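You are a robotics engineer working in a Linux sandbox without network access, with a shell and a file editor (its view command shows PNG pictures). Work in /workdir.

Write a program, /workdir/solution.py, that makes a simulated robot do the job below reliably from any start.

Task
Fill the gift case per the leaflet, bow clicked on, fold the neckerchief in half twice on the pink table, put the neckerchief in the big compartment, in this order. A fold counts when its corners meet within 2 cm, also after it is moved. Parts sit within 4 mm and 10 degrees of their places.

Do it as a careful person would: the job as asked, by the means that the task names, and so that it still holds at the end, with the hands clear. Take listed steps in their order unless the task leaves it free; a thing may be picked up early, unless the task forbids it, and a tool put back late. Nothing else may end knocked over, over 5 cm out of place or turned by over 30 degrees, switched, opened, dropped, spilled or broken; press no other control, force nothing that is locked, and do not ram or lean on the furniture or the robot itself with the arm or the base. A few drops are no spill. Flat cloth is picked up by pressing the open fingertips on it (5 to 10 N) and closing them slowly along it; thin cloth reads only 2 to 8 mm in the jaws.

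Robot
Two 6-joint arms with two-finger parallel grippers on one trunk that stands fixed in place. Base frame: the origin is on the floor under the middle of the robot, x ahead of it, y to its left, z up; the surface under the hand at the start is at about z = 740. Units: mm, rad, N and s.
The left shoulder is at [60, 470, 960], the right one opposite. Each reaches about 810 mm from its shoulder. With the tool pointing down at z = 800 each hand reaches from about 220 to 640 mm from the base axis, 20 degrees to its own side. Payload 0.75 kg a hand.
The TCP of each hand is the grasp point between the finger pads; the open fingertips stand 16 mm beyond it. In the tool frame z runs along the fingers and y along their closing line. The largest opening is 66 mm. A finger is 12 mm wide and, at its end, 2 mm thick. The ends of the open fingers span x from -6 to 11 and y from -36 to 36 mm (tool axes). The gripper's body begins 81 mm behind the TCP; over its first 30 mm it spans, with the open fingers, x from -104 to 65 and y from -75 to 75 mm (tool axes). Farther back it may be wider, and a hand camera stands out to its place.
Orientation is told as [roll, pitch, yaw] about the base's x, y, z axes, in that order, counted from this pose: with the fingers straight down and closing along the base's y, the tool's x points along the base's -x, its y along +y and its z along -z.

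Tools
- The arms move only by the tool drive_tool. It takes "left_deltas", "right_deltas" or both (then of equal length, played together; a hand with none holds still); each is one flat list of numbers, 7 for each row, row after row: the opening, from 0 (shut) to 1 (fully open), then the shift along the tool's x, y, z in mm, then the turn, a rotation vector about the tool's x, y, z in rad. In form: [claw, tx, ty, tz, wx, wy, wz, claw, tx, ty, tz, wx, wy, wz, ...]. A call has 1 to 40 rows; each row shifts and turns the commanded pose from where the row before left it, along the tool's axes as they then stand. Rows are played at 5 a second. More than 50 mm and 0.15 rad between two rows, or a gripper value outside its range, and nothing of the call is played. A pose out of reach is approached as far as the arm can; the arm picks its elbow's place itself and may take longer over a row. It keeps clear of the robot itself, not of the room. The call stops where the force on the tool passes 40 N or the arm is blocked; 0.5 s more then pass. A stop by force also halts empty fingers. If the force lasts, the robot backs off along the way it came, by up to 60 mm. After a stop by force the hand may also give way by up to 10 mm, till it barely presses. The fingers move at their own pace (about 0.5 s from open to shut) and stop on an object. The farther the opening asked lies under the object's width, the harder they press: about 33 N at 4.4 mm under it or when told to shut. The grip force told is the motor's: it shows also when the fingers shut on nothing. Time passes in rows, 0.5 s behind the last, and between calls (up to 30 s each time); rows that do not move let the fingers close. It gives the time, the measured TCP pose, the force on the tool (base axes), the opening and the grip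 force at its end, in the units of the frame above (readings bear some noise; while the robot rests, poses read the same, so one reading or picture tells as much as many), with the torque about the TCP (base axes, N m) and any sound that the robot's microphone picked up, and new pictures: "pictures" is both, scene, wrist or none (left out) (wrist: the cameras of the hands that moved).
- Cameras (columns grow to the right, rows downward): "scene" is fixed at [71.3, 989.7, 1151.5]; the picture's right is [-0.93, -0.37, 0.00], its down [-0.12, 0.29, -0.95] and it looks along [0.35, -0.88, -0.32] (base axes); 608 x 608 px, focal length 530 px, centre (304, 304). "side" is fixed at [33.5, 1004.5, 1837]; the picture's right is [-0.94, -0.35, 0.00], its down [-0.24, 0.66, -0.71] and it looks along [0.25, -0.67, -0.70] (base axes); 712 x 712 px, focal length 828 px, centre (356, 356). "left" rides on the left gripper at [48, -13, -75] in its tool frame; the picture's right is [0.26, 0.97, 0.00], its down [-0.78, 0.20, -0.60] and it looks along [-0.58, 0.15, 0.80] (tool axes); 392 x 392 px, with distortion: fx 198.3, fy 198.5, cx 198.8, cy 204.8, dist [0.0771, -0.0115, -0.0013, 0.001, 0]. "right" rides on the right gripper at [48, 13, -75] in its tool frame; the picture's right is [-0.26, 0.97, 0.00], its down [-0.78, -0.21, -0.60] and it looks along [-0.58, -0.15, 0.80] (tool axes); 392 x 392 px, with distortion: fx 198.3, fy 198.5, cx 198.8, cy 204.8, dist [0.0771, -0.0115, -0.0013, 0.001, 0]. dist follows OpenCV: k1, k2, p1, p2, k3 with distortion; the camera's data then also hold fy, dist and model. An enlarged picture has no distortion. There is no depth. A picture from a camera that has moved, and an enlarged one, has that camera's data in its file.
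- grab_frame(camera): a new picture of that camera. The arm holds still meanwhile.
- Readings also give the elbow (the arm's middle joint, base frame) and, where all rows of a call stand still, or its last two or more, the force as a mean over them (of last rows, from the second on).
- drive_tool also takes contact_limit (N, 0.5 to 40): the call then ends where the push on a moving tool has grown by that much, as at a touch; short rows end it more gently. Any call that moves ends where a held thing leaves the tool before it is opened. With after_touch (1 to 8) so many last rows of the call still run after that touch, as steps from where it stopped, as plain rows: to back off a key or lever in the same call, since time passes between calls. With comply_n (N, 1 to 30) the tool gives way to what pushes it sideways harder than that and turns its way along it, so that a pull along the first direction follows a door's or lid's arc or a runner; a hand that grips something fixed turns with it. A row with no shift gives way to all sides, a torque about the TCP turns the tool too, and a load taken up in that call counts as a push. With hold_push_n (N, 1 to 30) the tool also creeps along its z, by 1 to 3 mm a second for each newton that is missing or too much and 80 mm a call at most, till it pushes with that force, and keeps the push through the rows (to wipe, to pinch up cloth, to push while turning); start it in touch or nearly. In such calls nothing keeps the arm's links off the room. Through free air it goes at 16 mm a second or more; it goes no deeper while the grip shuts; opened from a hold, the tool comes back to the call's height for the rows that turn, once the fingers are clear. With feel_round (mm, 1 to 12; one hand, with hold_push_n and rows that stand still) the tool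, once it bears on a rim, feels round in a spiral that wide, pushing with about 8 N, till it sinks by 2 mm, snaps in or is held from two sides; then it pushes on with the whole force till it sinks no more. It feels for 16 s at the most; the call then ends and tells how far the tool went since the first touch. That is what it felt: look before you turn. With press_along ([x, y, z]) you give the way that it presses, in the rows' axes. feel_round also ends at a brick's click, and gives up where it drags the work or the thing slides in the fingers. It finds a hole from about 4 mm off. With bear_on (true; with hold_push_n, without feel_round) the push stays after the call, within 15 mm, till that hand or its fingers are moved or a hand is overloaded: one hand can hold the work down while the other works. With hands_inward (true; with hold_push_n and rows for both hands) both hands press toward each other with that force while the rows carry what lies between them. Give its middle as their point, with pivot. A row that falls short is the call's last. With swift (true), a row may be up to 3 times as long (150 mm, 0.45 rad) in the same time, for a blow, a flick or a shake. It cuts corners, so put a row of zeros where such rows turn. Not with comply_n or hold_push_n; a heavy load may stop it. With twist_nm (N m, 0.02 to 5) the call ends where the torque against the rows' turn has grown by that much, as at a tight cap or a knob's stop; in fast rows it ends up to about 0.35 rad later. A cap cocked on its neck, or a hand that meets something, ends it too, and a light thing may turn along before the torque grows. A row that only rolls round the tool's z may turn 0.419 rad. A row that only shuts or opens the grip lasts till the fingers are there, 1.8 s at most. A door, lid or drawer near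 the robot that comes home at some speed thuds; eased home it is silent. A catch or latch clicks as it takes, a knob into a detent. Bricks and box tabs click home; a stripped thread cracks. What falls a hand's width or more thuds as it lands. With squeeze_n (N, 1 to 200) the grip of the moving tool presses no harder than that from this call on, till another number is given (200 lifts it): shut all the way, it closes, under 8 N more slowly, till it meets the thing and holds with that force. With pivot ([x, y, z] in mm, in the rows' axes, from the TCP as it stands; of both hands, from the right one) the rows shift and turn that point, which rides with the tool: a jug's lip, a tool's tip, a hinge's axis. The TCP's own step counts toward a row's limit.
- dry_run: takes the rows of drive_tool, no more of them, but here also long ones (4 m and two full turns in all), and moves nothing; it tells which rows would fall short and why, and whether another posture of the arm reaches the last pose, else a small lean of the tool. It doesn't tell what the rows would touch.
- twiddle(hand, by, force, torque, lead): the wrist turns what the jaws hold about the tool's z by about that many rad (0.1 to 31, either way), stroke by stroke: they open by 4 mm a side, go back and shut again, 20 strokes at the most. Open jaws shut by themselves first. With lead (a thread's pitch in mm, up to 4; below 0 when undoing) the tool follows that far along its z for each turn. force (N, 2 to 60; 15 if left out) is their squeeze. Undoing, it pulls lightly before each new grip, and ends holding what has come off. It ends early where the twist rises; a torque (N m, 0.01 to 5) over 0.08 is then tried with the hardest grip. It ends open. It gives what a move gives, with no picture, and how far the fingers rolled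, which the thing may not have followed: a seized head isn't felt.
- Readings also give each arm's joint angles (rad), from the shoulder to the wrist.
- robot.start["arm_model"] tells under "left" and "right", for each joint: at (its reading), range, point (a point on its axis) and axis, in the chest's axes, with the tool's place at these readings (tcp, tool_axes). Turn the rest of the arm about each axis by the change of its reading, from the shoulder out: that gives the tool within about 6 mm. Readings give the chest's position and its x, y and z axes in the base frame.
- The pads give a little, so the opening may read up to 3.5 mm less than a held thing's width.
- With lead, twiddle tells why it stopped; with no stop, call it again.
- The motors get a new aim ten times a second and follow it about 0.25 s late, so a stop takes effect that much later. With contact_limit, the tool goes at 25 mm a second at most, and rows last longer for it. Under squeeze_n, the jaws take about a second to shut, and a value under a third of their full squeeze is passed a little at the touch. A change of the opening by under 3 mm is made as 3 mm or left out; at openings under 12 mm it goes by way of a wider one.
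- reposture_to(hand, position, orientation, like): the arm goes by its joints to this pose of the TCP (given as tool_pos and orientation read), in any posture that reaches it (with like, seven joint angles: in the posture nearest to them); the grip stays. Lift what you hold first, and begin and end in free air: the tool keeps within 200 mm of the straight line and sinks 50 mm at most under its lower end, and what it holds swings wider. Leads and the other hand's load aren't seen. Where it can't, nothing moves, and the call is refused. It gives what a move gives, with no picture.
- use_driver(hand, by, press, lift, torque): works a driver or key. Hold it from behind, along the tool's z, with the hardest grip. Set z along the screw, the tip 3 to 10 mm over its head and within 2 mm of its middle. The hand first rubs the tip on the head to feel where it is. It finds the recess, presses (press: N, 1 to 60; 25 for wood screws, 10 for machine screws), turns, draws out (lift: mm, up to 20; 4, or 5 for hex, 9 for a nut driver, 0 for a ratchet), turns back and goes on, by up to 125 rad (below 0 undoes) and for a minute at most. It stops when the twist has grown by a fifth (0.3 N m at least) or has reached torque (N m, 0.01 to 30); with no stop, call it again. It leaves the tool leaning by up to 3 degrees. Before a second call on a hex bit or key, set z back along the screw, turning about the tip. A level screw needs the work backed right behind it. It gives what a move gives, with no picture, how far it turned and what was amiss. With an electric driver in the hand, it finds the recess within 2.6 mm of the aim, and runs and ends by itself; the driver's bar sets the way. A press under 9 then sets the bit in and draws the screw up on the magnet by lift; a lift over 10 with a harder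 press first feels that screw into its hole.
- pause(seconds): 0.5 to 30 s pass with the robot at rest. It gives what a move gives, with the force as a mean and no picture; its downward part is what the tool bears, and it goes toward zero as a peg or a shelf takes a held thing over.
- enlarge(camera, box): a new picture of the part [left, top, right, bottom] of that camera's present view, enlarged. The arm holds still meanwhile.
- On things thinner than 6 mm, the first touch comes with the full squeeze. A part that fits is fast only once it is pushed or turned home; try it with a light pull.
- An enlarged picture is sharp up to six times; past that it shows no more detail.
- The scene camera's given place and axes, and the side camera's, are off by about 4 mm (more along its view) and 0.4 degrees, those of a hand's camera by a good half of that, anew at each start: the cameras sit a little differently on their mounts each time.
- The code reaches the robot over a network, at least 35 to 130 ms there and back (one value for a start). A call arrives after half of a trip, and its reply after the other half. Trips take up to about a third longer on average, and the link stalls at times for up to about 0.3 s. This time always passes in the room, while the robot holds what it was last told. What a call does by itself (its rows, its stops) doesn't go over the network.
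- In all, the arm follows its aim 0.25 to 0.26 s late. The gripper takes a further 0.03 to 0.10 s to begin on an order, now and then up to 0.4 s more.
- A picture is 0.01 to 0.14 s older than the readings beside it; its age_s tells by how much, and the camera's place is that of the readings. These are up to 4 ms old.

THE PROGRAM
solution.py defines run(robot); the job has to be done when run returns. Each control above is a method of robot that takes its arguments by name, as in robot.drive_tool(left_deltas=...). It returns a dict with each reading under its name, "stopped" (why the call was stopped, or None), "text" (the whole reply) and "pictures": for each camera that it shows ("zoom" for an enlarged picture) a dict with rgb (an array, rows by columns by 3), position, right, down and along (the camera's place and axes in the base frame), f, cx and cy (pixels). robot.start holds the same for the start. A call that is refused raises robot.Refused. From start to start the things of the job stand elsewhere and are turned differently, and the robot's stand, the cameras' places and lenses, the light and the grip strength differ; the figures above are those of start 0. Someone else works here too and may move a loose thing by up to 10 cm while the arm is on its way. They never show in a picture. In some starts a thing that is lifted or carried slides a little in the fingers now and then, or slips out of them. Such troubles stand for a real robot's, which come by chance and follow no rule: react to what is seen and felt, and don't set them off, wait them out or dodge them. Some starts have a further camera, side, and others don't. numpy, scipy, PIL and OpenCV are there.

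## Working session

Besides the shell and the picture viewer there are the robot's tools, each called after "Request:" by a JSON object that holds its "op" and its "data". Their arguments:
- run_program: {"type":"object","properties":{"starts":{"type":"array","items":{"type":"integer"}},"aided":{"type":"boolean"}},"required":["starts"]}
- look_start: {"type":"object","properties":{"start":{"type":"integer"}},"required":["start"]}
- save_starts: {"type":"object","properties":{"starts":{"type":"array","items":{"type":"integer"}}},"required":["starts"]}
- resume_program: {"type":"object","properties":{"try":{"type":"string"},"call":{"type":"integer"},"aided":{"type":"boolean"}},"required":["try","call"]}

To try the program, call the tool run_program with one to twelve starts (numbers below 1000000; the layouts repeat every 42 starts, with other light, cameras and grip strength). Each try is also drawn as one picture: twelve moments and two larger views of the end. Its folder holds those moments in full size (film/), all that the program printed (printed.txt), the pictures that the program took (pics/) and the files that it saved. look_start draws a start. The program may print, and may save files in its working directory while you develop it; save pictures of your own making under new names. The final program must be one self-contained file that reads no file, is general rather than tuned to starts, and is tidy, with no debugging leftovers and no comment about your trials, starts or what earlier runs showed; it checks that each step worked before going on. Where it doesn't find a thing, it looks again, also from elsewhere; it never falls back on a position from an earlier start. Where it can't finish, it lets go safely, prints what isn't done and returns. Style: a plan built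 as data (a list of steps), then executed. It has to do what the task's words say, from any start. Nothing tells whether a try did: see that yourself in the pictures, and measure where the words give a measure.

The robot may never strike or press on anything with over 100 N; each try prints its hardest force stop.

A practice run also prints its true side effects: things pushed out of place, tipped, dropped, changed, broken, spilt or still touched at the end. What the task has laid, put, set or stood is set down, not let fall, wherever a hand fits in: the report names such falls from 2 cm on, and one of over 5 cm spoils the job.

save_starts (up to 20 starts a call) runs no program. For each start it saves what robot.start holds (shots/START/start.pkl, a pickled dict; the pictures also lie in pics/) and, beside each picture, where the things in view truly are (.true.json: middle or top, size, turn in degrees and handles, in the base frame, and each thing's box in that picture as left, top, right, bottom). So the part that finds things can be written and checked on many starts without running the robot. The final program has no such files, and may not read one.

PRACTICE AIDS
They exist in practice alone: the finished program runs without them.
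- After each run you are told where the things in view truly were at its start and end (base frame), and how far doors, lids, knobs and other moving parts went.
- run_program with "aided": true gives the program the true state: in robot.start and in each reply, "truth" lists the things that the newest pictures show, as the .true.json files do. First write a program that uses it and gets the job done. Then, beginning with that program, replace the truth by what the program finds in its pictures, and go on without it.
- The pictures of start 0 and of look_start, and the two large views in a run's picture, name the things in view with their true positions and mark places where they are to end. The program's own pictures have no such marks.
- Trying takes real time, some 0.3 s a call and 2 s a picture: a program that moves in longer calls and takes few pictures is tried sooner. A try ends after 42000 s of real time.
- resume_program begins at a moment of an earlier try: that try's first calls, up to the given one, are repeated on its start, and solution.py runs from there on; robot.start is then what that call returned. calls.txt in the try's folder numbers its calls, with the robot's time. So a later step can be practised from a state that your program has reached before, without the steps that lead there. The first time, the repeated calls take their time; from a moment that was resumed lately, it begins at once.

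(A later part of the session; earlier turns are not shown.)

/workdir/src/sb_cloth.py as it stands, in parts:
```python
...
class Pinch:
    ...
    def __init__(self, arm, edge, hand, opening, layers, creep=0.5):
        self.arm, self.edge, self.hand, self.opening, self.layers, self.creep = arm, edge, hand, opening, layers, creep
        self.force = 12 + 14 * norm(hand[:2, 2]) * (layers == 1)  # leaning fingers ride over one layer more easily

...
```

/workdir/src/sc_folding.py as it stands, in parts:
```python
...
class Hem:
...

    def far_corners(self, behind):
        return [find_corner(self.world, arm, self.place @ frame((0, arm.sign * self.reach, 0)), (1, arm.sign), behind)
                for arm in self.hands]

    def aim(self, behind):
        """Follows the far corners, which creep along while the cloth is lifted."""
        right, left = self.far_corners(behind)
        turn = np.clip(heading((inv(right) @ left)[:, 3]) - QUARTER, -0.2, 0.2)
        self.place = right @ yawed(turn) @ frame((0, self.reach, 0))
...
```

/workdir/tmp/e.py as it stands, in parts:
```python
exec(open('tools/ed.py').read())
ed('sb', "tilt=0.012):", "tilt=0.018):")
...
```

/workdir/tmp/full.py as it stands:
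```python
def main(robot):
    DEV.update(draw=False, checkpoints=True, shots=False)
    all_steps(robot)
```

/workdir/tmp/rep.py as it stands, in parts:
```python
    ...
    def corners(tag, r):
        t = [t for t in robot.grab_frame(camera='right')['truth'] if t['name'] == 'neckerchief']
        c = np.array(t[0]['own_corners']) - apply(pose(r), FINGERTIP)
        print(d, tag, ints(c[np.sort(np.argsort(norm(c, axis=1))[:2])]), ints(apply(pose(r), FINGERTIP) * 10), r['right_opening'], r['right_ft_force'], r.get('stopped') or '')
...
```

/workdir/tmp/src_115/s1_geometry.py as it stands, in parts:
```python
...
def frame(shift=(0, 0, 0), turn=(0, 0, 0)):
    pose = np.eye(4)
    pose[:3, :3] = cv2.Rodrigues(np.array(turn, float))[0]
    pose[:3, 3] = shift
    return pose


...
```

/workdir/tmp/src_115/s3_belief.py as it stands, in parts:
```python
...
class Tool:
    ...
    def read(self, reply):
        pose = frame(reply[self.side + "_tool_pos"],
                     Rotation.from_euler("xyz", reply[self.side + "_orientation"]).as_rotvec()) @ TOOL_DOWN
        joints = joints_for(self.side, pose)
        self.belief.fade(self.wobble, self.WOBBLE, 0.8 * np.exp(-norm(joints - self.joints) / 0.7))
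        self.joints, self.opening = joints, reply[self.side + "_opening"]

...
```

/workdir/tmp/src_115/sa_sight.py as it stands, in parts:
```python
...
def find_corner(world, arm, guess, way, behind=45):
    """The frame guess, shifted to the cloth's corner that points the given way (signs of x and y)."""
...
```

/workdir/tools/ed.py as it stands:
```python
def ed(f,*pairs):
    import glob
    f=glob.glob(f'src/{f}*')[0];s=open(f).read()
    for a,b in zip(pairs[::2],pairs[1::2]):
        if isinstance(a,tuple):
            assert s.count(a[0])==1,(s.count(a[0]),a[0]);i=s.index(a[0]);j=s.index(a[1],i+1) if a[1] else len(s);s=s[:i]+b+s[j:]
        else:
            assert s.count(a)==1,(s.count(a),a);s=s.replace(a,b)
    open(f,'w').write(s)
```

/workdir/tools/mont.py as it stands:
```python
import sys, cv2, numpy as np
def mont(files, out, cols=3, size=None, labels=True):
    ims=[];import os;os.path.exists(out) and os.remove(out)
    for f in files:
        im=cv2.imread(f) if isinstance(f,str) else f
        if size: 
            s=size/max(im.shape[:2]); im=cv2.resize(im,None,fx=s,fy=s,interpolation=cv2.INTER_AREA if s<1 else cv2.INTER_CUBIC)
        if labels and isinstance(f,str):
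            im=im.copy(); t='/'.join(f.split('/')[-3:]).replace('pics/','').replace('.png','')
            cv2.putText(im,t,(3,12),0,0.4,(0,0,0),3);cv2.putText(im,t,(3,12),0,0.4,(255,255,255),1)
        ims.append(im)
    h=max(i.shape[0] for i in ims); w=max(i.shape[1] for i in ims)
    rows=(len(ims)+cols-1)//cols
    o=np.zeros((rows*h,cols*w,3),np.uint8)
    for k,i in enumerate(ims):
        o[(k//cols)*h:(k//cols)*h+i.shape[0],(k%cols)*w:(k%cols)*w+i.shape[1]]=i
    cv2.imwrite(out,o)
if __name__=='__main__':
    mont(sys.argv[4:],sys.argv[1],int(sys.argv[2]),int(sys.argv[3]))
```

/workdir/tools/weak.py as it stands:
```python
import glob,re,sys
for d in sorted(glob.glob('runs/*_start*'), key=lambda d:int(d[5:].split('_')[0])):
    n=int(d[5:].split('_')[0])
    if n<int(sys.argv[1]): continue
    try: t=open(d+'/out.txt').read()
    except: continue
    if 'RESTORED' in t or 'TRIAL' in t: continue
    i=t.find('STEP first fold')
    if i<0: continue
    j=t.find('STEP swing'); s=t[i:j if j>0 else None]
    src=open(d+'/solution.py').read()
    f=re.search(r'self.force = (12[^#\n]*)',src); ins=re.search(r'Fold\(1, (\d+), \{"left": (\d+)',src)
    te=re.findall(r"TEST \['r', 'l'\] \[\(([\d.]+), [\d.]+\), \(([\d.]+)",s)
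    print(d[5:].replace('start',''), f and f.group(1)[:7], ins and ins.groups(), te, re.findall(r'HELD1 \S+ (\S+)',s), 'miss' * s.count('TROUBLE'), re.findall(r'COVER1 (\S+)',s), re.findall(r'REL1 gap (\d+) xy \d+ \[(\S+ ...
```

```bash
cd /workdir && sed -i 's/self.force = 12 + 14 \* norm/self.force = 12 + 10 * norm/' src/sb_cloth.py && cp -r src tmp/src_137 && sh tools/b.sh < tmp/full.py && cat tools/c.sh
```

```text
# cloth summary of a run
for f in runs/$1_*/out.txt; do echo $(echo $f | cut -d/ -f2) $(grep -hE " (REL1|REL2|END4|FLAT4|INCASE4|SLID4|TROUBLE|FORCED|FAILED|RETRY|STOP)|Error" $f | awk '/gap/{print $2,$4,($2=="REL1"||$2=="END4"||$2=="INCASE4"?$7:""),($2=="INCASE4"?$NF:"");next}{$1="";print substr($0,1,60)";"}' | tr '\n' ' '); done
```

Request:
{"op": "run_program", "data": {"starts": [87,88,98,99,105,114], "aided": true}}

```text
start 87: the program ran to its end; ended at 739 s after 578 calls; force stops 0; side effects: none; picture: runs/137_start87/film.png
truly, at the start (base frame, mm): long divider middle [468.0, 384.0, 759.0], turned -105.0 degrees; short divider middle [285.0, 333.0, 765.0], turned -90.0 degrees; short divider middle [285.0, 297.0, 765.0], turned -90.0 degrees; short divider middle [285.0, 261.0, 765.0], turned -90.0 degrees; greeting card middle [285.0, 369.0, 767.0], turned 0.0 degrees; soap box middle [658.0, 245.0, 779.0], turned 167.0 degrees; rose water bottle middle [659.0, 353.0, 785.0], turned -116.0 degrees; amber oil bottle middle [554.0, 239.0, 785.0], turned -101.0 degrees; incense box middle [275.0, 497.0, 779.0], turned 113.0 degrees; red bow middle [359.0, 325.0, 752.0], turned -66.0 degrees; neckerchief middle [482.0, -276.0, 740.0], its own corners [[321.0, -97.0, 740.0], [303.0, -437.0, 740.0], [643.0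, -455.0, 740.0], [661.0, -115.0, 740.0]], 100% lying open; pink table top [580.0, -70.0, 740.0], turned -90.0 degrees; big compartment top [447.0, 45.0, 746.0], turned -90.0 degrees; gift case middle [415.0, 45.0, 765.0], turned -90.0 degrees; gift case leaflet middle [781.0, -74.0, 873.0], turned -79.0 degrees
truly, at the end (base frame, mm): long divider middle [316.0, 68.0, 765.0], turned 90.0 degrees; short divider middle [287.0, 18.0, 765.0], turned -90.0 degrees; short divider middle [286.0, 68.0, 765.0], turned -90.0 degrees; short divider middle [286.0, 118.0, 765.0], turned -90.0 degrees; greeting card middle [533.0, 8.0, 799.0], turned 89.0 degrees; soap box middle [288.0, 142.0, 785.0], turned 90.0 degrees; rose water bottle middle [287.0, 92.0, 791.0], turned -179.0 degrees; amber oil bottle middle [287.0, 42.0, 791.0], turned -134.0 degrees; incense box middle [288.0, -8.0, 785.0], turned 0.0 degrees; red bow middle [533.0, 68.0, 788.0], turned -90.0 degrees; neckerchief middle [371.0, -155.0, 744.0], its own corners [[428.0, -227.0, 743.0], [435.0, -221.0, 747.0], [421.0, -223.0, 752.0], [427.0, -232.0, 740.0]], 22% lying open; pink table top [580.0, -70.0, 740.0], turned -90.0 degrees; big compartment top [426.0, 68.0, 746.0], turned -90.0 degrees; gift case middle [395.0, 68.0, 765.0], turned -90.0 degrees; gift case leaflet middle [781.0, -74.0, 873.0], turned -79.0 degrees

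start 88: the program ran to its end; ended at 835 s after 599 calls; force stops 0; side effects: none; picture: runs/137_start88/film.png
truly, at the start (base frame, mm): long divider middle [373.0, 440.0, 759.0], turned 102.0 degrees; short divider middle [285.0, 333.0, 765.0], turned -90.0 degrees; short divider middle [285.0, 297.0, 765.0], turned -90.0 degrees; short divider middle [285.0, 261.0, 765.0], turned -90.0 degrees; greeting card middle [285.0, 369.0, 767.0], turned 0.0 degrees; soap box middle [498.0, 298.0, 779.0], turned 133.0 degrees; rose water bottle middle [439.0, 501.0, 785.0], turned -1.0 degrees; amber oil bottle middle [567.0, 220.0, 785.0], turned -61.0 degrees; incense box middle [262.0, 461.0, 779.0], turned 48.0 degrees; red bow middle [648.0, 378.0, 752.0], turned 56.0 degrees; neckerchief middle [456.0, -313.0, 740.0], its own corners [[295.0, -134.0, 740.0], [277.0, -474.0, 740.0], [617.0, -492.0, 740.0], [635.0, -152.0, 740.0]], 100% lying open; pink table top [580.0, -70.0, 740.0], turned -90.0 degrees; big compartment top [447.0, 45.0, 746.0], turned -90.0 degrees; gift case middle [415.0, 45.0, 765.0], turned -90.0 degrees
truly, at the end (base frame, mm): long divider middle [317.0, 64.0, 765.0], turned 90.0 degrees; short divider middle [288.0, 14.0, 765.0], turned -90.0 degrees; short divider middle [287.0, 65.0, 765.0], turned -90.0 degrees; short divider middle [288.0, 114.0, 765.0], turned -89.0 degrees; greeting card middle [535.0, 6.0, 799.0], turned 90.0 degrees; soap box middle [289.0, 139.0, 785.0], turned 90.0 degrees; rose water bottle middle [288.0, 90.0, 791.0], turned -77.0 degrees; amber oil bottle middle [289.0, 37.0, 791.0], turned -91.0 degrees; incense box middle [289.0, -12.0, 785.0], turned 0.0 degrees;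 red bow middle [534.0, 66.0, 788.0], turned 1.0 degrees; neckerchief middle [418.0, 61.0, 749.0], its own corners [[363.0, -16.0, 747.0], [363.0, -17.0, 747.0], [359.0, -10.0, 750.0], [364.0, -15.0, 746.0]], 21% lying open; pink table top [580.0, -70.0, 740.0], turned -90.0 degrees; big compartment top [427.0, 65.0, 746.0], turned -90.0 degrees; gift case middle [396.0, 65.0, 765.0], turned -90.0 degrees

start 98: the program ran to its end; ended at 812 s after 597 calls; force stops 0; side effects: none; picture: runs/137_start98/film.png
truly, at the start (base frame, mm): long divider middle [572.0, 318.0, 759.0], turned 133.0 degrees; short divider middle [285.0, 333.0, 765.0], turned -90.0 degrees; short divider middle [285.0, 297.0, 765.0], turned -90.0 degrees; short divider middle [285.0, 261.0, 765.0], turned -90.0 degrees; greeting card middle [285.0, 369.0, 767.0], turned 0.0 degrees; soap box middle [258.0, 213.0, 779.0], turned -171.0 degrees; rose water bottle middle [377.0, 393.0, 785.0], turned 156.0 degrees; amber oil bottle middle [630.0, 460.0, 785.0], turned -175.0 degrees; incense box middle [473.0, 514.0, 779.0], turned 95.0 degrees; red bow middle [447.0, 396.0, 752.0], turned 163.0 degrees; neckerchief middle [394.0, -317.0, 740.0], its own corners [[233.0, -138.0, 740.0], [215.0, -478.0, 740.0], [555.0, -496.0, 740.0], [573.0, -156.0, 740.0]], 100% lying open; pink table top [580.0, -70.0, 740.0], turned -90.0 degrees; big compartment top [447.0, 45.0, 746.0], turned -90.0 degrees; gift case middle [415.0, 45.0, 765.0], turned -90.0 degrees; gift case leaflet middle [769.0, 128.0, 873.0], turned -89.0 degrees
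truly, at the end (base frame, mm): long divider middle [317.0, 65.0, 765.0], turned 90.0 degrees; short divider middle [288.0, 15.0, 765.0], turned -90.0 degrees; short divider middle [288.0, 65.0, 765.0], turned -90.0 degrees; short divider middle [288.0, 115.0, 765.0], turned 90.0 degrees; greeting card middle [533.0, 5.0, 799.0], turned 90.0 degrees; soap box middle [288.0, 141.0, 785.0], turned 180.0 degrees; rose water bottle middle [288.0, 88.0, 791.0], turned 95.0 degrees; amber oil bottle middle [288.0, 39.0, 791.0], turned 118.0 degrees; incense box middle [289.0, -11.0, 785.0], turned 0.0 degrees; red bow middle [534.0, 64.0, 788.0], turned 135.0 degrees; neckerchief middle [418.0, 64.0, 750.0], its own corners [[352.0, 2.0, 747.0], [352.0, -4.0, 750.0], [357.0, -4.0, 754.0], [364.0, -1.0, 746.0]], 19% lying open; big compartment top [427.0, 64.0, 746.0], turned -90.0 degrees; gift case middle [395.0, 64.0, 765.0], turned -90.0 degrees

start 99: the program ran to its end; ended at 804 s after 579 calls; force stops 0; side effects: none; picture: runs/137_start99/film.png
truly, at the start (base frame, mm): long divider middle [415.0, 202.0, 765.0], turned 0.0 degrees; short divider middle [285.0, 333.0, 765.0], turned -90.0 degrees; short divider middle [285.0, 297.0, 765.0], turned -90.0 degrees; short divider middle [285.0, 261.0, 765.0], turned -90.0 degrees; greeting card middle [285.0, 369.0, 767.0], turned 0.0 degrees; soap box middle [363.0, 285.0, 779.0], turned -167.0 degrees; rose water bottle middle [553.0, 192.0, 785.0], turned -76.0 degrees; amber oil bottle middle [384.0, 429.0, 785.0], turned -11.0 degrees; incense box middle [482.0, 398.0, 779.0], turned 25.0 degrees; red bow middle [695.0, 371.0, 752.0], turned -23.0 degrees; neckerchief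 middle [421.0, -315.0, 740.0], its own corners [[247.0, -149.0, 740.0], [255.0, -489.0, 740.0], [595.0, -481.0, 740.0], [587.0, -141.0, 740.0]], 100% lying open; pink table top [580.0, -70.0, 740.0], turned -90.0 degrees; big compartment top [447.0, 45.0, 746.0], turned -90.0 degrees; gift case middle [415.0, 45.0, 765.0], turned -90.0 degrees
truly, at the end (base frame, mm): long divider middle [316.0, 68.0, 765.0], turned -90.0 degrees; short divider middle [286.0, 18.0, 765.0], turned -90.0 degrees; short divider middle [286.0, 67.0, 765.0], turned -90.0 degrees; short divider middle [287.0, 117.0, 765.0], turned -90.0 degrees; greeting card middle [533.0, 7.0, 799.0], turned 90.0 degrees; soap box middle [287.0, 142.0, 785.0], turned 89.0 degrees; rose water bottle middle [287.0, 92.0, 791.0], turned -117.0 degrees; amber oil bottle middle [286.0, 44.0, 791.0], turned -83.0 degrees; incense box middle [285.0, -8.0, 785.0], turned -90.0 degrees; red bow middle [533.0, 67.0, 788.0], turned -45.0 degrees; neckerchief middle [416.0, 62.0, 749.0], its own corners [[362.0, -14.0, 747.0], [354.0, -14.0, 746.0], [356.0, -5.0, 754.0], [362.0, -14.0, 746.0]], 20% lying open; pink table top [580.0, -70.0, 740.0], turned -90.0 degrees; big compartment top [426.0, 67.0, 746.0], turned -90.0 degrees; gift case middle [395.0, 67.0, 765.0], turned -90.0 degrees

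start 105: the program ran to its end; ended at 804 s after 592 calls; force stops 0; side effects: none; picture: runs/137_start105/film.png
truly, at the start (base frame, mm): long divider middle [330.0, 277.0, 759.0], turned 5.0 degrees; short divider middle [285.0, 383.0, 765.0], turned -90.0 degrees; short divider middle [285.0, 347.0, 765.0], turned -90.0 degrees; short divider middle [285.0, 311.0, 765.0], turned -90.0 degrees; greeting card middle [285.0, 419.0, 767.0], turned 0.0 degrees; soap box middle [527.0, 305.0, 779.0], turned -95.0 degrees; rose water bottle middle [595.0, 329.0, 785.0], turned 92.0 degrees; amber oil bottle middle [574.0, 458.0, 785.0], turned -176.0 degrees; incense box middle [556.0, 392.0, 779.0], turned 60.0 degrees; red bow middle [470.0, 395.0, 752.0], turned -157.0 degrees; neckerchief middle [376.0, -246.0, 740.0], its own corners [[205.0, -77.0, 740.0], [207.0, -417.0, 740.0], [547.0, -415.0, 740.0], [545.0, -75.0, 740.0]], 100% lying open; pink table top [580.0, -20.0, 740.0], turned -90.0 degrees; big compartment top [447.0, 95.0, 746.0], turned -90.0 degrees; gift case middle [415.0, 95.0, 765.0], turned -90.0 degrees
truly, at the end (base frame, mm): long divider middle [336.0, 96.0, 765.0], turned -90.0 degrees; short divider middle [307.0, 46.0, 765.0], turned -90.0 degrees; short divider middle [306.0, 96.0, 765.0], turned -90.0 degrees; short divider middle [307.0, 146.0, 765.0], turned -90.0 degrees; greeting card middle [553.0, 36.0, 799.0], turned 90.0 degrees; soap box middle [307.0, 170.0, 785.0], turned 180.0 degrees; rose water bottle middle [307.0, 120.0, 791.0], turned 29.0 degrees; amber oil bottle middle [306.0, 72.0, 791.0], turned 124.0 degrees; incense box middle [306.0, 20.0, 785.0], turned 1.0 degrees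; red bow middle [553.0, 95.0, 788.0], turned -180.0 degrees; neckerchief middle [437.0, 80.0, 749.0], its own corners [[389.0, 3.0, 746.0], [376.0, 5.0, 746.0], [372.0, 11.0, 753.0], [380.0, 5.0, 746.0]], 21% lying open; pink table top [580.0, -20.0, 740.0], turned -90.0 degrees; big compartment top [446.0, 96.0, 746.0], turned -90.0 degrees; gift case middle [414.0, 96.0, 765.0], turned -90.0 degrees; gift case leaflet middle [790.0, 73.0, 873.0], turned -79.0 degrees

start 114: the program ran to its end; ended at 867 s after 621 calls; force stops 0; side effects: none; picture: runs/137_start114/film.png
truly, at the start (base frame, mm): long divider middle [463.0, 245.0, 746.0], turned 1.0 degrees; short divider middle [285.0, 333.0, 765.0], turned -90.0 degrees; short divider middle [285.0, 297.0, 765.0], turned -90.0 degrees; short divider middle [285.0, 261.0, 765.0], turned -90.0 degrees; greeting card middle [285.0, 369.0, 767.0], turned 0.0 degrees; soap box middle [351.0, 388.0, 779.0], turned 21.0 degrees; rose water bottle middle [481.0, 294.0, 785.0], turned 11.0 degrees; amber oil bottle middle [444.0, 470.0, 785.0], turned 1.0 degrees; incense box middle [598.0, 331.0, 779.0], turned 117.0 degrees; red bow middle [584.0, 429.0, 752.0], turned -32.0 degrees; neckerchief middle [434.0, -299.0, 740.0], its own corners [[213.0, -204.0, 740.0], [339.0, -520.0, 740.0], [655.0, -394.0, 740.0], [529.0, -78.0, 740.0]], 100% lying open; pink table top [580.0, -70.0, 740.0], turned -90.0 degrees; big compartment top [447.0, 45.0, 746.0], turned -90.0 degrees; gift case middle [415.0, 45.0, 765.0], turned -90.0 degrees
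truly, at the end (base frame, mm): long divider middle [316.0, 64.0, 765.0], turned -90.0 degrees; short divider middle [288.0, 14.0, 765.0], turned -89.0 degrees; short divider middle [286.0, 64.0, 765.0], turned -89.0 degrees; short divider middle [287.0, 114.0, 765.0], turned -89.0 degrees; greeting card middle [534.0, 5.0, 799.0], turned 91.0 degrees; soap box middle [287.0, 138.0, 785.0], turned -90.0 degrees; rose water bottle middle [286.0, 89.0, 791.0], turned -38.0 degrees; amber oil bottle middle [288.0, 40.0, 791.0], turned -60.0 degrees; incense box middle [288.0, -15.0, 785.0], turned 90.0 degrees; red bow middle [534.0, 65.0, 788.0], turned -44.0 degrees; neckerchief middle [416.0, 62.0, 749.0], its own corners [[367.0, -10.0, 748.0], [361.0, -17.0, 746.0], [363.0, -20.0, 758.0], [359.0, -9.0, 746.0]], 20% lying open; pink table top [580.0, -70.0, 740.0], turned -90.0 degrees; big compartment top [427.0, 65.0, 746.0], turned -90.0 degrees; gift case middle [395.0, 64.0, 765.0], turned -90.0 degrees; gift case leaflet middle [765.0, 31.0, 873.0], turned -109.0 degrees
```

```bash
cd /workdir; python3 tools/weak.py 137 | tr -d "'"; grep -E "TROUBLE|RETRY|FAILED|Error" runs/137_*/out.txt | cut -c1-160
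```

```text
137_88 12 + 10 (34, 23) [(1.7, 1.7)] [[[3,20,1]]]  [[1,0]] [(7, [-1,-3,1])] [[-2,-3]] [9]
137_105 12 + 10 (34, 23) [(1.6, 1.6)] [[[0,18,-3]]]  [[4,0]] [(10, [-8,-5,1])] [[-4,-2]] [20]
137_99 12 + 10 (34, 23) [(1.7, 1.7)] [[[-3,19,1]]]  [[2,-1]] [(8, [-4,-3,1])] [[-3,-1]] [13]
137_98 12 + 10 (34, 23) [(1.7, 1.7)] [[[-2,15,6]]]  [[2,0]] [(15, [8,-6,11])] [[-1,0]] [13]
137_87 12 + 10 (34, 23) [(1.7, 1.7)] [[[-4,17,3]]]  [[1,-1]] [(10, [-5,-3,7])] [] []
137_114 12 + 10 (34, 23) [(1.6, 1.7)] [[[-2,18,1]]]  [[8,2]] [(12, [-10,-3,6])] [[-3,0]] [17]
runs/137_start105/out.txt:88 RETRY long divider
runs/137_start105/out.txt:100 RETRY long divider
runs/137_start105/out.txt:424 RETRY red bow
runs/137_start87/out.txt:110 RETRY long divider
runs/137_start87/out.txt:231 RETRY short divider
runs/137_start87/out.txt:427 TROUBLE it has been moved
runs/137_start87/out.txt:692 TROUBLE a corner of the neckerchief is not to be seen
runs/137_start87/out.txt:718 TROUBLE the neckerchief does not lie folded in half
runs/137_start87/out.txt:723 TROUBLE the neckerchief does not lie folded in half
runs/137_start87/out.txt:728 TROUBLE the neckerchief does not lie folded in half
runs/137_start87/out.txt:734 TROUBLE the neckerchief does not lie folded in half
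runs/137_start87/out.txt:739 TROUBLE the neckerchief does not lie folded in half
runs/137_start87/out.txt:739 FAILED second fold
runs/137_start88/out.txt:109 RETRY long divider
runs/137_start88/out.txt:451 RETRY red bow
runs/137_start98/out.txt:108 RETRY long divider
runs/137_start99/out.txt:383 RETRY greeting card
runs/137_start99/out.txt:394 RETRY greeting card
```

```bash
cd /workdir && sed -n 672,720p runs/137_start87/out.txt | cut -c1-170 | grep -v settle; ls runs/137_start87/s*.jpg | tail -12; sed -n 92,122p runs/137_start87/out.txt | cut -c1-200
```

```text
runs/137_start87/s20.jpg
runs/137_start87/s21.jpg
runs/137_start87/s22.jpg
runs/137_start87/s23.jpg
runs/137_start87/s24.jpg
runs/137_start87/s25.jpg
runs/137_start87/s26.jpg
runs/137_start87/s27.jpg
runs/137_start87/s28.jpg
runs/137_start87/s29.jpg
runs/137_start87/s30.jpg
runs/137_start87/s31.jpg
80 PLAN long divider 0.61
80 take long divider left [ -7.4  31.  103.3   0.   45.7 -82.1] 0.00
85 candidate gift case [396.6  72.4 740. ] -0.00 0.87
88 candidate gift case [396.7  72.7 740. ] -0.00 0.94
88 candidate long divider [469.6 389.9 759. ] -0.00 0.89
88 ERR long  [0.  0.4 0. ] -0 MISSING []
89 settle 0 [ 0.1 -0.   1.1] [-2.6  3.5  1.4]
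91 settle 0 [ 0.1 -0.3 -0.7] [-1.6  3.7 -1.4]
91 gripped 3.90 25.10 [ 0.4 -0.3  2.7]
102 candidate gift case [395.9  72.  740. ] -0.00 0.76
102 candidate long divider [315.6  71.2 810.5] -0.00 0.84
102 held [-0.1 -0.  -1.3 -0.4 -0.2  0.1]
102 ERR long  [-0.2  0.3 -0.5] 0 MISSING []
104 settle 1 [-0.7 -0.3  0.5] [-0.8 -0.5 -1.3]
110 entered [-0.2  1.5 -2. ] [ 3.1 -4.9  0.4]
110 candidate gift case [395.9  72.1 740. ] -0.00 0.73
110 candidate long divider [316.3  73.5 785.9] -0.00 0.84
110 held [ 0.2 -0.  -3.1 -0.4  4.3  0. ]
110 ERR long  [-0.6 -0.6 -0.1] 0 MISSING []
110 misfit [-0.6  1.4 20.9] 4.67
110 RETRY long divider
114 candidate gift case [395.9  72.1 740. ] -0.00 0.79
114 candidate long divider [316.6  74.8 808.8] -0.00 0.86
114 held [ 0.4 -0.1 -3.3 -0.5  4.6 -0.1]
114 ERR long  [-0.3  0.7 -0.2] 0 MISSING []
115 settle 0 [ 0.1  0.6 -0.6] [ 2.1  1.4 -2.4]
122 entered [-0.1  0.6 -1.4] [ 0.1 -2.  -0.9]
122 candidate gift case [395.6  72.3 740. ] -0.00 0.77
122 candidate long divider [316.4  72.7 785.5] -0.00 0.86
122 held [ 0.4 -0.  -4.3 -0.5  6.6  0. ]
122 ERR long  [-0.1  0.2 -0.5] 0 MISSING []
```

```bash
cd /workdir && cat src/s9_assembly.py
```

```text
# ---------------------------------------------------------------------------------------------
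# Filling the case
# ---------------------------------------------------------------------------------------------

class Place:
    """Where a part belongs in the case, or rests in another holder.

    The way in leads through the given offsets from there, with the hand stirring by so many mm
    along x and y.
    """

    def __init__(self, local, way, stir=(0, 0), clicks=False, holder=None):
        self.local, self.way = local, np.array(way, float)
        self.stir, self.clicks, self.holder, self.height = stir, clicks, holder, way[0][2] + 5

    def pose(self, world, offset=(0, 0, 0)):
        return (self.holder or world.case).pose() @ frame(offset) @ self.local

    def offsets(self):
        pace = 0.5 if any(self.stir) else 4.0
        steps = np.vstack([np.linspace(a, b, int((a - b)[2] / pace) + 2)[1:] for a, b in zip(self.way, self.way[1:])])
        angles = np.arange(len(steps) - 2)
        steps[:-2, :2] += np.c_[np.cos(angles), np.sin(angles)] * self.stir
        return steps


def strain(arm, pose, lift):
    """How awkward a pose is for the arm; infinite if it, or the pose so much higher, is out of reach."""
    lean = np.arccos(np.clip(-pose[2, 2], -1, 1))
    if lean > 1.25:
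        return np.inf
    leeway = arm.leeway(pose)
    if leeway < 0.04 or not arm.reaches(raised(pose, lift)):
        return np.inf
    return lean + 0.05 / leeway + abs(arm.tool.readings_at(pose)) @ (0, 0, 0, 0.1, 0, 0.08)


def best_turn(room, kind, pose, grasp, slack, lift):
    """Of the tool poses that the part's symmetry allows for a grasp: (cost, pose) of the best."""
    options = [pose @ yawed(angle) @ grasp for angle in spins(kind.symmetry)]
    best, points = (np.inf, None), finger_points(kind.width_in(inv(grasp)) + slack)
    for cost, option in sorted(((strain(room.arm, o, lift), o) for o in options), key=lambda entry: entry[0]):
        if cost >= best[0]:
            break
        gap = min(room.gap(apply(option, points), 15), room.arm_gap(option) - 6)
        if gap > 1 and cost + 2 / gap < best[0]:
            best = cost + 2 / gap, option
    return best


def plan_grasp(world, part, goal, lift):
    """The best (arm, tool pose) to take a part so that it can be set down at the goal."""
    kind, start, best = part.kind, part.pose(), (np.inf, None, None)
    for arm in [arm for arm in world.arms.values() if not arm.held]:
        room, later = (Room(world, arm, [part], alone) for alone in (not world.other(arm).held, True))
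        for tilt in np.radians(sorted(range(-150, 151, 5), key=abs)):
            grasp = hand_at(kind.grip, 0, -tilt)
            leans = [np.arccos(np.clip(-(pose @ grasp)[2, 2], -1, 1)) for pose in (start, goal) if pose[2, 2] > 0.9]
            if sum(leans) < best[0]:
                setting = best_turn(later, kind, goal, grasp, 8, lift)[0]
                if setting < best[0]:
                    taking, pose = best_turn(room, kind, start, grasp, 18, 25)
                    if setting + taking < best[0]:
                        best = setting + taking, arm, pose
    note("PLAN", part.name, best[0])  # DEV
    return best[1:]


def plan_edge_grasp(world, part):
    """The best (arm, tool pose) to take a plate that lies flat."""
    kind, options = part.kind, [(np.inf, None, None)]
    for arm in world.arms.values():
        room = Room(world, arm, [part, TABLE], alone=True)
        for x, flip, lean in itertools.product(kind.edges[2], spins(2), np.linspace(-0.6, 0.6, 9)):
            grasp = inv(kind.lying) @ on_top(hand_at((x, 0, 0), kind.edges[1] + flip, lean), 2)
            cost, pose = best_turn(room, kind, part.pose(), grasp, 18, 25)
            options.append((cost, arm, pose))
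    return min(options, key=lambda option: option[0])[1:]


def around(node, margin):
    low, high = node.shape.low - margin, node.shape.high + margin
    return apply(node.pose(), block(*zip(low, high)))


def sight_landmarks(world, arm, views):
    """Brings the case, and with it the arm's calibration, up to date."""
    world.track(world.case, views, on_table(0.8, 0.006))
    for node in world.racks + [part for part in world.parts if part.place and part.kind in (LONG, SHORT)]:
        world.fit(views, node, 0.55)
    if not arm.held:
        world.fit([view for view in views if view.camera.name == arm.side], arm.hand, 0.55)


def check_loose_parts(world, views):
    """Finds those parts again that have been moved."""
    gone = [part for part in world.parts if part in world.things and not part.parent
            and world.fit(views, part, np.inf) < UNSEEN - 0.05]
    if gone:
        note("GONE", [part.name for part in gone])  # DEV
        for part in gone:
            world.forget(part)
        table = TableMap(views, world.scene()[2:])
        for part in gone:
            find_part(world, part, table)


def take(world, part, arm, pose):
    """Picks the part up with the hand at that pose, or takes it over from the other hand."""
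    if arm is None:
        if not part.parent:
            world.forget(part)
        raise Trouble("no way to grasp it")
    note("take", part.name, arm.side, np.degrees(joints_for(arm.side, pose)), np.degrees(np.arccos(-pose[2, 2])))  # DEV
    kind, grasp, giver = part.kind, inv(part.pose()) @ pose, world.other(arm)
    width, back = kind.width_in(inv(grasp)), unit(UP - pose[2, 1] * pose[:3, 1])
    clear = ((apply(part.pose(), part.shape.points) - apply(pose, FINGERTIP)) @ back).max() + 14
    make_way(world, arm)
    arm.grip = min(width + 18, FULL_OPENING)
    travel(world, arm, within_reach(arm, frame(back * max(clear + 25, TABLE_Z + 135 - pose[2, 3])) @ pose))
    views = world.pictures(arm)
    sight_landmarks(world, arm, views)
    check_loose_parts(world, views)
    if part not in world.things or norm((part.pose() @ grasp - pose)[:3, 3]) > 8:
        raise Trouble("it has been moved")
    travel(world, arm, within_reach(arm, frame(back * clear) @ pose))
    views = world.pictures(arm, around(part, 25))
    sight_landmarks(world, arm, views)
    if not world.track(part, views, (1.5, 1.5, 1.5, 0.03, 0.03, 0.02) if giver.held else on_table(2, 0.05)):
        world.forget(part)
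        raise Trouble("it is not where it was")
    compare(world, [part.name])  # DEV
    if not giver.held:
        read_writing(part, views[-1])
    if norm(turn_of(inv(pose) @ part.pose() @ grasp)) > 0.2 or norm((part.pose() @ grasp - pose)[:3, 3]) > 10:
        raise Trouble("it has been moved")
    pose = part.pose() @ grasp
    arm.settle(frame(back * (clear - 9)) @ pose, 1.6)
    arm.settle(pose, 1.5, height=1.5)
    if kind.lies_flat(part.pose()):
        arm.move(raised(pose, -3), step=3)
        arm.push(-3 * UP)
    arm.set_grip(0, squeeze_n=kind.squeeze)
    note("gripped", arm.tool.opening, arm.squeeze, arm.force)  # DEV
    if abs(arm.tool.opening - width + 1) > 4.5 or arm.tool.opening < 0.3:
        arm.set_grip(min(width + 18, FULL_OPENING))
        arm.move(within_reach(arm, frame(back * clear) @ pose))
        raise Trouble("the fingers missed it")
    held = inv(grasp)
    held[[0, 2], 3] = (inv(arm.pose()) @ part.pose())[[0, 2], 3]
    part.put(arm.tool, held, kind.slip + (0.5, 0.25, 0.5, 0.013, 0.015, 0.013))
    part.place, arm.held = None, part
    if giver.held:
        giver.held = None
        giver.set_grip(FULL_OPENING)
        giver.move(giver.pose() @ frame((0, 0, -50)))
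        park(world, giver)
    else:
        arm.move(raised(arm.pose(), 20))


def hold_out(world, arm):
    """Turns a plate that is held by its edges half way up, so that the other hand can take it by its faces."""
    grasp = inv(arm.held.local())

    def cost(pose):
        return strain(arm, pose @ grasp, 40) + sum(strain(world.other(arm), pose @ hand_at((0, 0, 0), yaw), 40)
                                                   for yaw in spins(2))

    offers = [frame((340, 0, TABLE_Z + 160), (0, 0, yaw)) @ frame(turn=(roll, 0, 0))
              for yaw in spins(18) for roll in (0.78, -0.78)]
    travel(world, arm, min(offers, key=cost) @ grasp)


def sight_held(world, arm, place):
    """Measures the held part and its place together."""
    part = arm.held
    views = world.pictures(arm, np.r_[around(part, 5), apply(place.pose(world), centred(70, 70, 30))])
    sight_landmarks(world, arm, views)
    if arm.tool.opening < 0.3 or not world.track(part, views, part.kind.slip):
        raise Trouble("it is not in the hand")
    note("held", world.belief.mean[part.slots] * [1, 1, 1, 57, 57, 57])  # DEV
    compare(world, [part.name])  # DEV


def misfit(world, part, place):
    """How far the part is off its place: (shift, angle)."""
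    pose = inv(place.pose(world)) @ part.pose()
    turns = spins(120 if part.kind.symmetry > 8 else part.kind.symmetry)
    return place.local[:3, :3] @ pose[:3, 3], min(norm(turn_of(yawed(angle) @ pose)) for angle in turns)


def insert(world, arm, place):
    """One try at leading the held part into its place; tells whether it is in."""
    part, kind = arm.held, arm.held.kind
    pose = best_turn(Room(world, arm), kind, place.pose(world), inv(part.local()), 8, place.height)[1]
    if pose is None:
        raise Trouble("its place is out of reach")
    spin = inv(place.pose(world)) @ pose @ part.local()

    def tool_at(*offset):
        return place.pose(world, offset) @ spin @ inv(part.local())

    def height():
        return misfit(world, part, place)[0][2]

    travel(world, arm, within_reach(arm, tool_at(0, 0, place.height + 6)))
    sight_held(world, arm, place)
    arm.settle(tool_at(*place.way[0]), point=part.local()[:3, 3])
    arm.heard = ""
    arm.follow([arm.tool.readings_at(tool_at(*offset)) for offset in place.offsets()])
    note("entered", (arm.pose() - tool_at(*place.way[-1]))[:3, 3], arm.force)  # DEV
    entered = height() < place.way[-1, 2] + 4.5
    if entered:
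        sight_held(world, arm, place)
        shift, angle = misfit(world, part, place)
        note("misfit", shift, np.degrees(angle))  # DEV
        if any(place.stir):
            entered = norm(shift[:2]) < 3 and shift[2] < place.way[-1, 2] + 5 and angle * part.shape.radius < 4
        else:
            arm.settle(tool_at(0, 0, 3), 1.0, part.local()[:3, 3])
    if entered:
        arm.move(tool_at(0, 0, -1.5), step=4)
        note("down", (arm.pose() - tool_at(0, 0, 0))[:3, 3], arm.force, arm.heard)  # DEV
        entered = height() < 4
    if place.clicks:
        for force in (10, 16, 22, 28, 34):
            if entered and not arm.heard:
                arm.push(-force * UP)
                note("push", force, height(), arm.force, arm.heard)  # DEV
        entered = bool(arm.heard)
        arm.move(raised(arm.pose(), 0.5))
    if not entered:
        note("RETRY", part.name)  # DEV
        arm.move(within_reach(arm, raised(arm.pose(), place.height - height())), step=5)
    return entered


def withdraw(arm, opening, height):
    """Opens the fingers and draws them straight up, till their tips are at that height."""
    arm.set_grip(min(opening, FULL_OPENING))
    arm.move(within_reach(arm, raised(arm.pose(), max(0, height - apply(arm.pose(), FINGER_POINTS)[:, 2].min()))))


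def seat(world, arm, place):
    """Sets the held part into the place, lets go and measures where it has ended; in doubt, from a second spot too."""
    part, spread = arm.held, (1.5, 1.5, 1.5, 0.02, 0.02, 0.02)
    if not any(insert(world, arm, place) for _ in range(5)):
        raise Trouble("it does not go in")
    width, arm.held = part.kind.width_in(part.local()), None
    part.put(None, part.pose(), spread)
    withdraw(arm, width + 9, around(part, 0)[:, 2].max() + 15)
    parent, released = None if place.holder else world.case, part.pose()
    for _ in range(2):
        views = world.pictures(arm, around(part, 30))
        sight_landmarks(world, arm, views)
        part.put(parent, inv(parent.pose()) @ released if parent else released, np.zeros(6))
        seen = world.track(part, views, spread)
        shift, angle = misfit(world, part, place)
        note("SEATED", part.name[:5], seen, shift, np.degrees(angle), "true", true_misfit(part, place))  # DEV
        if seen and norm(shift) < 3.3 and angle < 0.13:
            part.place = parent and place
            return
        arm.grip = FULL_OPENING
        travel(world, arm, within_reach(arm, raised(arm.pose(), 30) @ yawed(-0.5 * np.sign(arm.tool.joints[5]))))
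    if not seen:
        world.forget(part)


def resting_places(world, arm):
    """Free rack slots and spots on the table where the held part could be set down."""
    part, room = arm.held, Room(world, arm, alone=True)
    for rack, pose in free_slots(world, part):
        yield Place(pose, [(0, 0, 16), (0, 0, 5)], (1.5, 1.5), holder=rack)
    ground = world.add("table", None)
    circle = turned([(r, TABLE_Z + 14) for r in np.arange(0, part.shape.high[0] + 60, 15)])
    spots = block(np.arange(290, 560, 20), world.case.pose()[1, 3] + np.arange(-300, 460, 20), [0])
    for spot in sorted(spots, key=lambda spot: abs(norm((spot - SHOULDERS[arm.side])[:2]) - 430)):
        if room.gap(circle + spot) > 10:
            for stance, yaw in itertools.product((part.kind.standing, raised(part.kind.lying, 3)), spins(16)):
                yield Place(frame(spot + TABLE_Z * UP, (0, 0, yaw)) @ stance, [(0, 0, 16), (0, 0, 9)], holder=ground)


def let_go(world):
    """Sets down what the hands hold, and takes them clear."""
    put_cloth_down(world)
    for arm in world.arms.values():
        part = arm.held
        if part and arm.tool.opening < max(0.3, part.kind.width_in(part.local()) - 6):
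            world.forget(part)
            part = arm.held = None
        if part:
            make_way(world, arm)
            room = Room(world, arm)
            place = next((place for place in resting_places(world, arm)
                          if best_turn(room, part.kind, place.pose(world), inv(part.local()), 8, 30)[0] < 3), None)
            if place is None:
                raise Trouble("there is no room to set it down")
            seat(world, arm, place)
        elif arm.tip()[2] < TABLE_Z + 105:
            withdraw(arm, arm.tool.opening + 10, TABLE_Z + 110)
        if not arm.in_step and not arm.held:
            arm.resync()


def fit_part(world, kind, place):
    """Fetches a part of that kind and sets it into the place."""
    parts = [part for part in world.parts if part.kind is kind and not part.place]
    if not any(part in world.things for part in parts):
        search_for_parts(world)
    parts = [part for part in parts if part in world.things]
    if not parts:
        raise Trouble("it is not to be seen")
    part = min(parts, key=lambda part: (kind.lies_flat(part.pose()), norm(misfit(world, part, place)[0])))
    if kind.lies_flat(part.pose()):
        arm, pose = plan_edge_grasp(world, part)
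        take(world, part, arm, pose)
        hold_out(world, arm)
    arm, pose = plan_grasp(world, part, place.pose(world), place.height)
    take(world, part, arm, pose)
    seat(world, arm, place)
    if not part.place:
        raise Trouble("it does not sit right")


def draw_case_near(world):
    """Where the clip is at the very end of the arm's reach, pulls the case up to 3 cm nearer."""
    card, case = next(part for part in world.parts if part.kind is GREETING), world.case.pose()
    arm = min(world.arms.values(), key=lambda a: norm(card.pose()[:3, 3] - SHOULDERS[a.side]))
    excess = norm((apply(case, (PIN_X, CLIP_Y, 0)) - arm.tool.mount.pose()[:3, 3])[:2]) - 655
    handle = np.array([-112, 103.5 * np.sign(SHOULDERS[arm.side][1]), 0])
    room, hull = Room(world, arm, [world.case], alone=True), surface_points(CASE, 15) + (0, 0, 10)
    pulls = [unit(handle) * length for length in (30, 24, 18, 12) if length < excess]
    pulls = [pull for pull in pulls if room.gap(apply(case, hull + pull)) > 7]
    grasp = hand_at(handle + (0, 0, 22), 0)
    if not pulls or not arm.reaches(case @ grasp) or room.gap(apply(case @ grasp, finger_points(24))) < 4:
        return
    make_way(world, arm)
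    arm.grip = 24
    travel(world, arm, raised(case @ grasp, 30))
    arm.settle(raised(case @ grasp, 20), 2.0)
    arm.move(case @ grasp)
    arm.set_grip(0, squeeze_n=30)
    arm.move(case @ frame(pulls[0]) @ inv(case) @ arm.pose(), step=4)
    world.case.anchor = world.case.anchor @ frame(pulls[0])
    arm.set_grip(18)
    arm.move(raised(arm.pose(), 60))
    world.track(world.case, world.pictures(arm, around(world.case, 20)), on_table(4, 0.03))
    note("PULLED", inv(case) @ world.case.pose()[:, 3])  # DEV
```

```bash
cd /workdir && grep -v settle runs/137_start87/out.txt | tail -42 | head -28 | cut -c1-170; python3 tools/mont.py tmp/m.png 4 380 runs/137_start87/s2[3-6].jpg
```

```text
643 CORNER left []
650 touch right [-0.3 -0.2 -0.1] [-0.6  0.9  1.2] [-0.5 -0.1 16.7]
656 touch left [ 0.5 -0.8  0.7] [ 3.8  7.8 -2. ] [-2.4  6.3 16.5]
656 CHECKPOINT press2 515
660 SHUT [(1.7, 25.9)]
663 UPl2 [[-10,-27,2],[-14,-21,2]]
667 SHUT [(1.7, 25.3)]
670 UPr2 [[-11,-12,6],[-3,-18,2]]
670 TEST ['r', 'l'] [(1.8, 15.0), (1.8, 15.0)]
670 HELD2 [[-11,-12,6],[-3,-18,2]] []
677 SEEN left []
677 SEEN right [[-5,2,7],[-6,-5,0]]
679 SEEN left []
679 SEEN right [[-6,2,7],[-6,-5,0]]
686 SEEN left []
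686 SEEN right [[-8,1,7],[-8,-6,0]]
691 CHECKPOINT over2 545
692 LAND2 gap 31 xy 22 [[1,5,1],[-19,11,22],[-20,8,13]] [-7,-9] 26 0.22
second fold: a corner of the neckerchief is not to be seen
692 TROUBLE a corner of the neckerchief is not to be seen
704 PLACE [ 286. -145.]
718 OUTLINE [ 358.9 -138.8] -1.29 [157.2 160. ] [174.3 159. ]
second fold: the neckerchief does not lie folded in half
718 TROUBLE the neckerchief does not lie folded in half
718 PLACE [ 286. -145.]
723 OUTLINE [ 360.  -142.5] -0.79 [153.2 153.2] [161.1 155.8]
second fold: the neckerchief does not lie folded in half
723 TROUBLE the neckerchief does not lie folded in half
```

View /workdir/tmp/m.png

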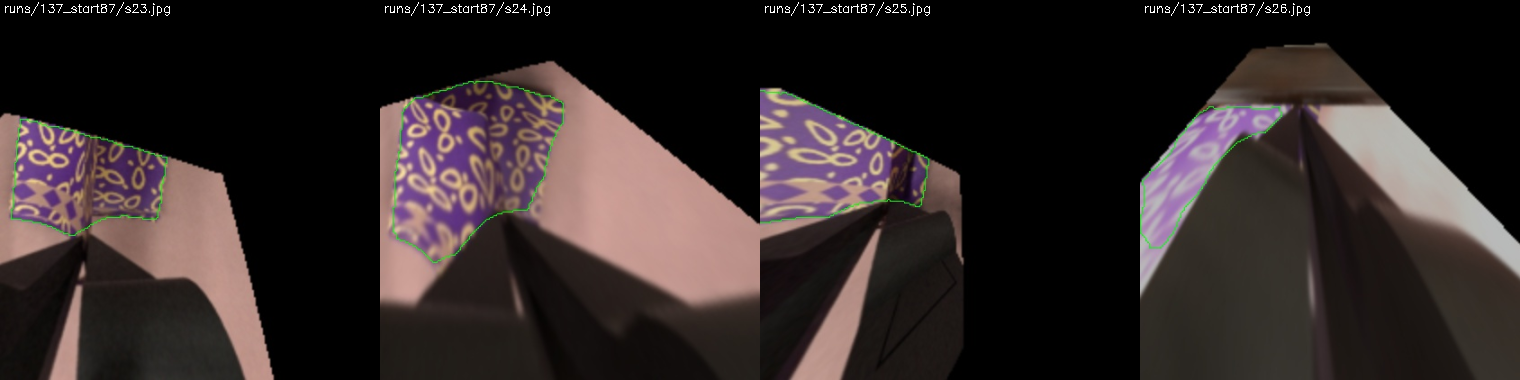

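```bash
cd /workdir && python3 - <<'E'
exec(open('tools/ed.py').read())
ed('sc', '''    def far_corners(self, behind):
        return [find_corner(self.world, arm, self.place @ frame((0, arm.sign * self.reach, 0)), (1, arm.sign), behind)
                for arm in self.hands]
''', '''    def far_corners(self, behind):
        """Where the hands' cameras see the far corners.  One that is covered is taken to lie under the landing place."""
        for arm in self.hands:
            corner = self.place @ frame((0, arm.sign * self.reach, 0))
            with contextlib.suppress(Trouble):
                corner = find_corner(self.world, arm, corner, (1, arm.sign), behind)
            yield corner
''')
E
for r in 105 109 125 128 137; do for d in runs/${r}_*; do echo $d $(grep -hE "RETRY|TROUBLE" $d/out.txt | cut -d' ' -f3-5 | tr '\n' ';'); done; done; sh tools/c.sh 137 | cut -c1-330
```

```text
runs/105_start46
runs/105_start56 long divider;long divider;long divider;
runs/105_start58
runs/105_start61 the arm was;no way to;no way to;no way to;no way to;no way to;
runs/105_start63
runs/105_start67 a corner of;the neckerchief does;the neckerchief does;the neckerchief does;the neckerchief does;the neckerchief does;
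runs/109_start17 the fingers get;the fingers get;the arm was;the arm was;
runs/109_start18 the fingers get;the fingers get;a corner of;
runs/109_start2 the fingers get;
runs/109_start25 the fingers get;
runs/109_start6 the fingers get;the arm was;the arm was;
runs/109_start9 the fingers get;it lay against;
runs/125_start100
runs/125_start86 long divider;
runs/125_start89 the arm was;no way to;no way to;no way to;no way to;the arm was;
runs/125_start92
runs/125_start96
runs/125_start97 short divider;
runs/128_start103 the arm was;red bow;red bow;red bow;
runs/128_start104
runs/128_start106 red bow;
runs/128_start110
runs/128_start89 long divider;red bow;
runs/128_start97 short divider;
runs/137_start105 long divider;long divider;red bow;
runs/137_start114
runs/137_start87 long divider;short divider;it has been;a corner of;the neckerchief does;the neckerchief does;the neckerchief does;the neckerchief does;the neckerchief does;
runs/137_start88 long divider;red bow;
runs/137_start98 long divider;
runs/137_start99 greeting card;greeting card;
137_start105 RETRY long divider; RETRY long divider; RETRY red bow; REL1 10 [[-8,-5,1],[-6,6,6]] REL2 24 END4 20 [[3,12,0],[-2,-2,0],[-9,-2,8]] FLAT4 21 INCASE4 20 [[2,9,0],[0,-4,0],[-6,-8,7]] 0.21
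137_start114 REL1 12 [[-10,-3,6],[-3,8,4]] REL2 12 END4 13 [[0,11,2],[4,3,0],[4,1,9]] FLAT4 12 INCASE4 17 [[1,8,2],[8,2,0],[11,4,12]] 0.20
137_start87 RETRY long divider; RETRY short divider; TROUBLE it has been moved; REL1 10 [[-5,-3,7],[7,7,4]] TROUBLE a corner of the neckerchief is not to be seen; TROUBLE the neckerchief does not lie folded in half; TROUBLE the neckerchief does not lie folded in half; TROUBLE the neckerchief does not lie folded in half; TROUBLE 
137_start88 RETRY long divider; RETRY red bow; REL1 7 [[-1,-3,1],[2,7,2]] REL2 15 END4 11 [[0,1,0],[-2,1,1],[-9,-1,5]] FLAT4 11 INCASE4 9 [[1,-1,1],[2,-1,1],[-5,-5,4]] 0.21
137_start98 RETRY long divider; REL1 15 [[8,-6,11],[4,6,9]] REL2 18 END4 16 [[-6,-11,3],[-4,-10,4],[-9,-8,10]] FLAT4 15 INCASE4 13 [[-3,-12,1],[3,-12,4],[3,-7,8]] 0.19
137_start99 RETRY greeting card; RETRY greeting card; REL1 8 [[-4,-3,1],[2,6,5]] REL2 18 END4 17 [[-1,2,1],[-4,-4,4],[-14,-2,9]] FLAT4 20 INCASE4 13 [[0,0,1],[0,-8,0],[-9,-6,8]] 0.20
```

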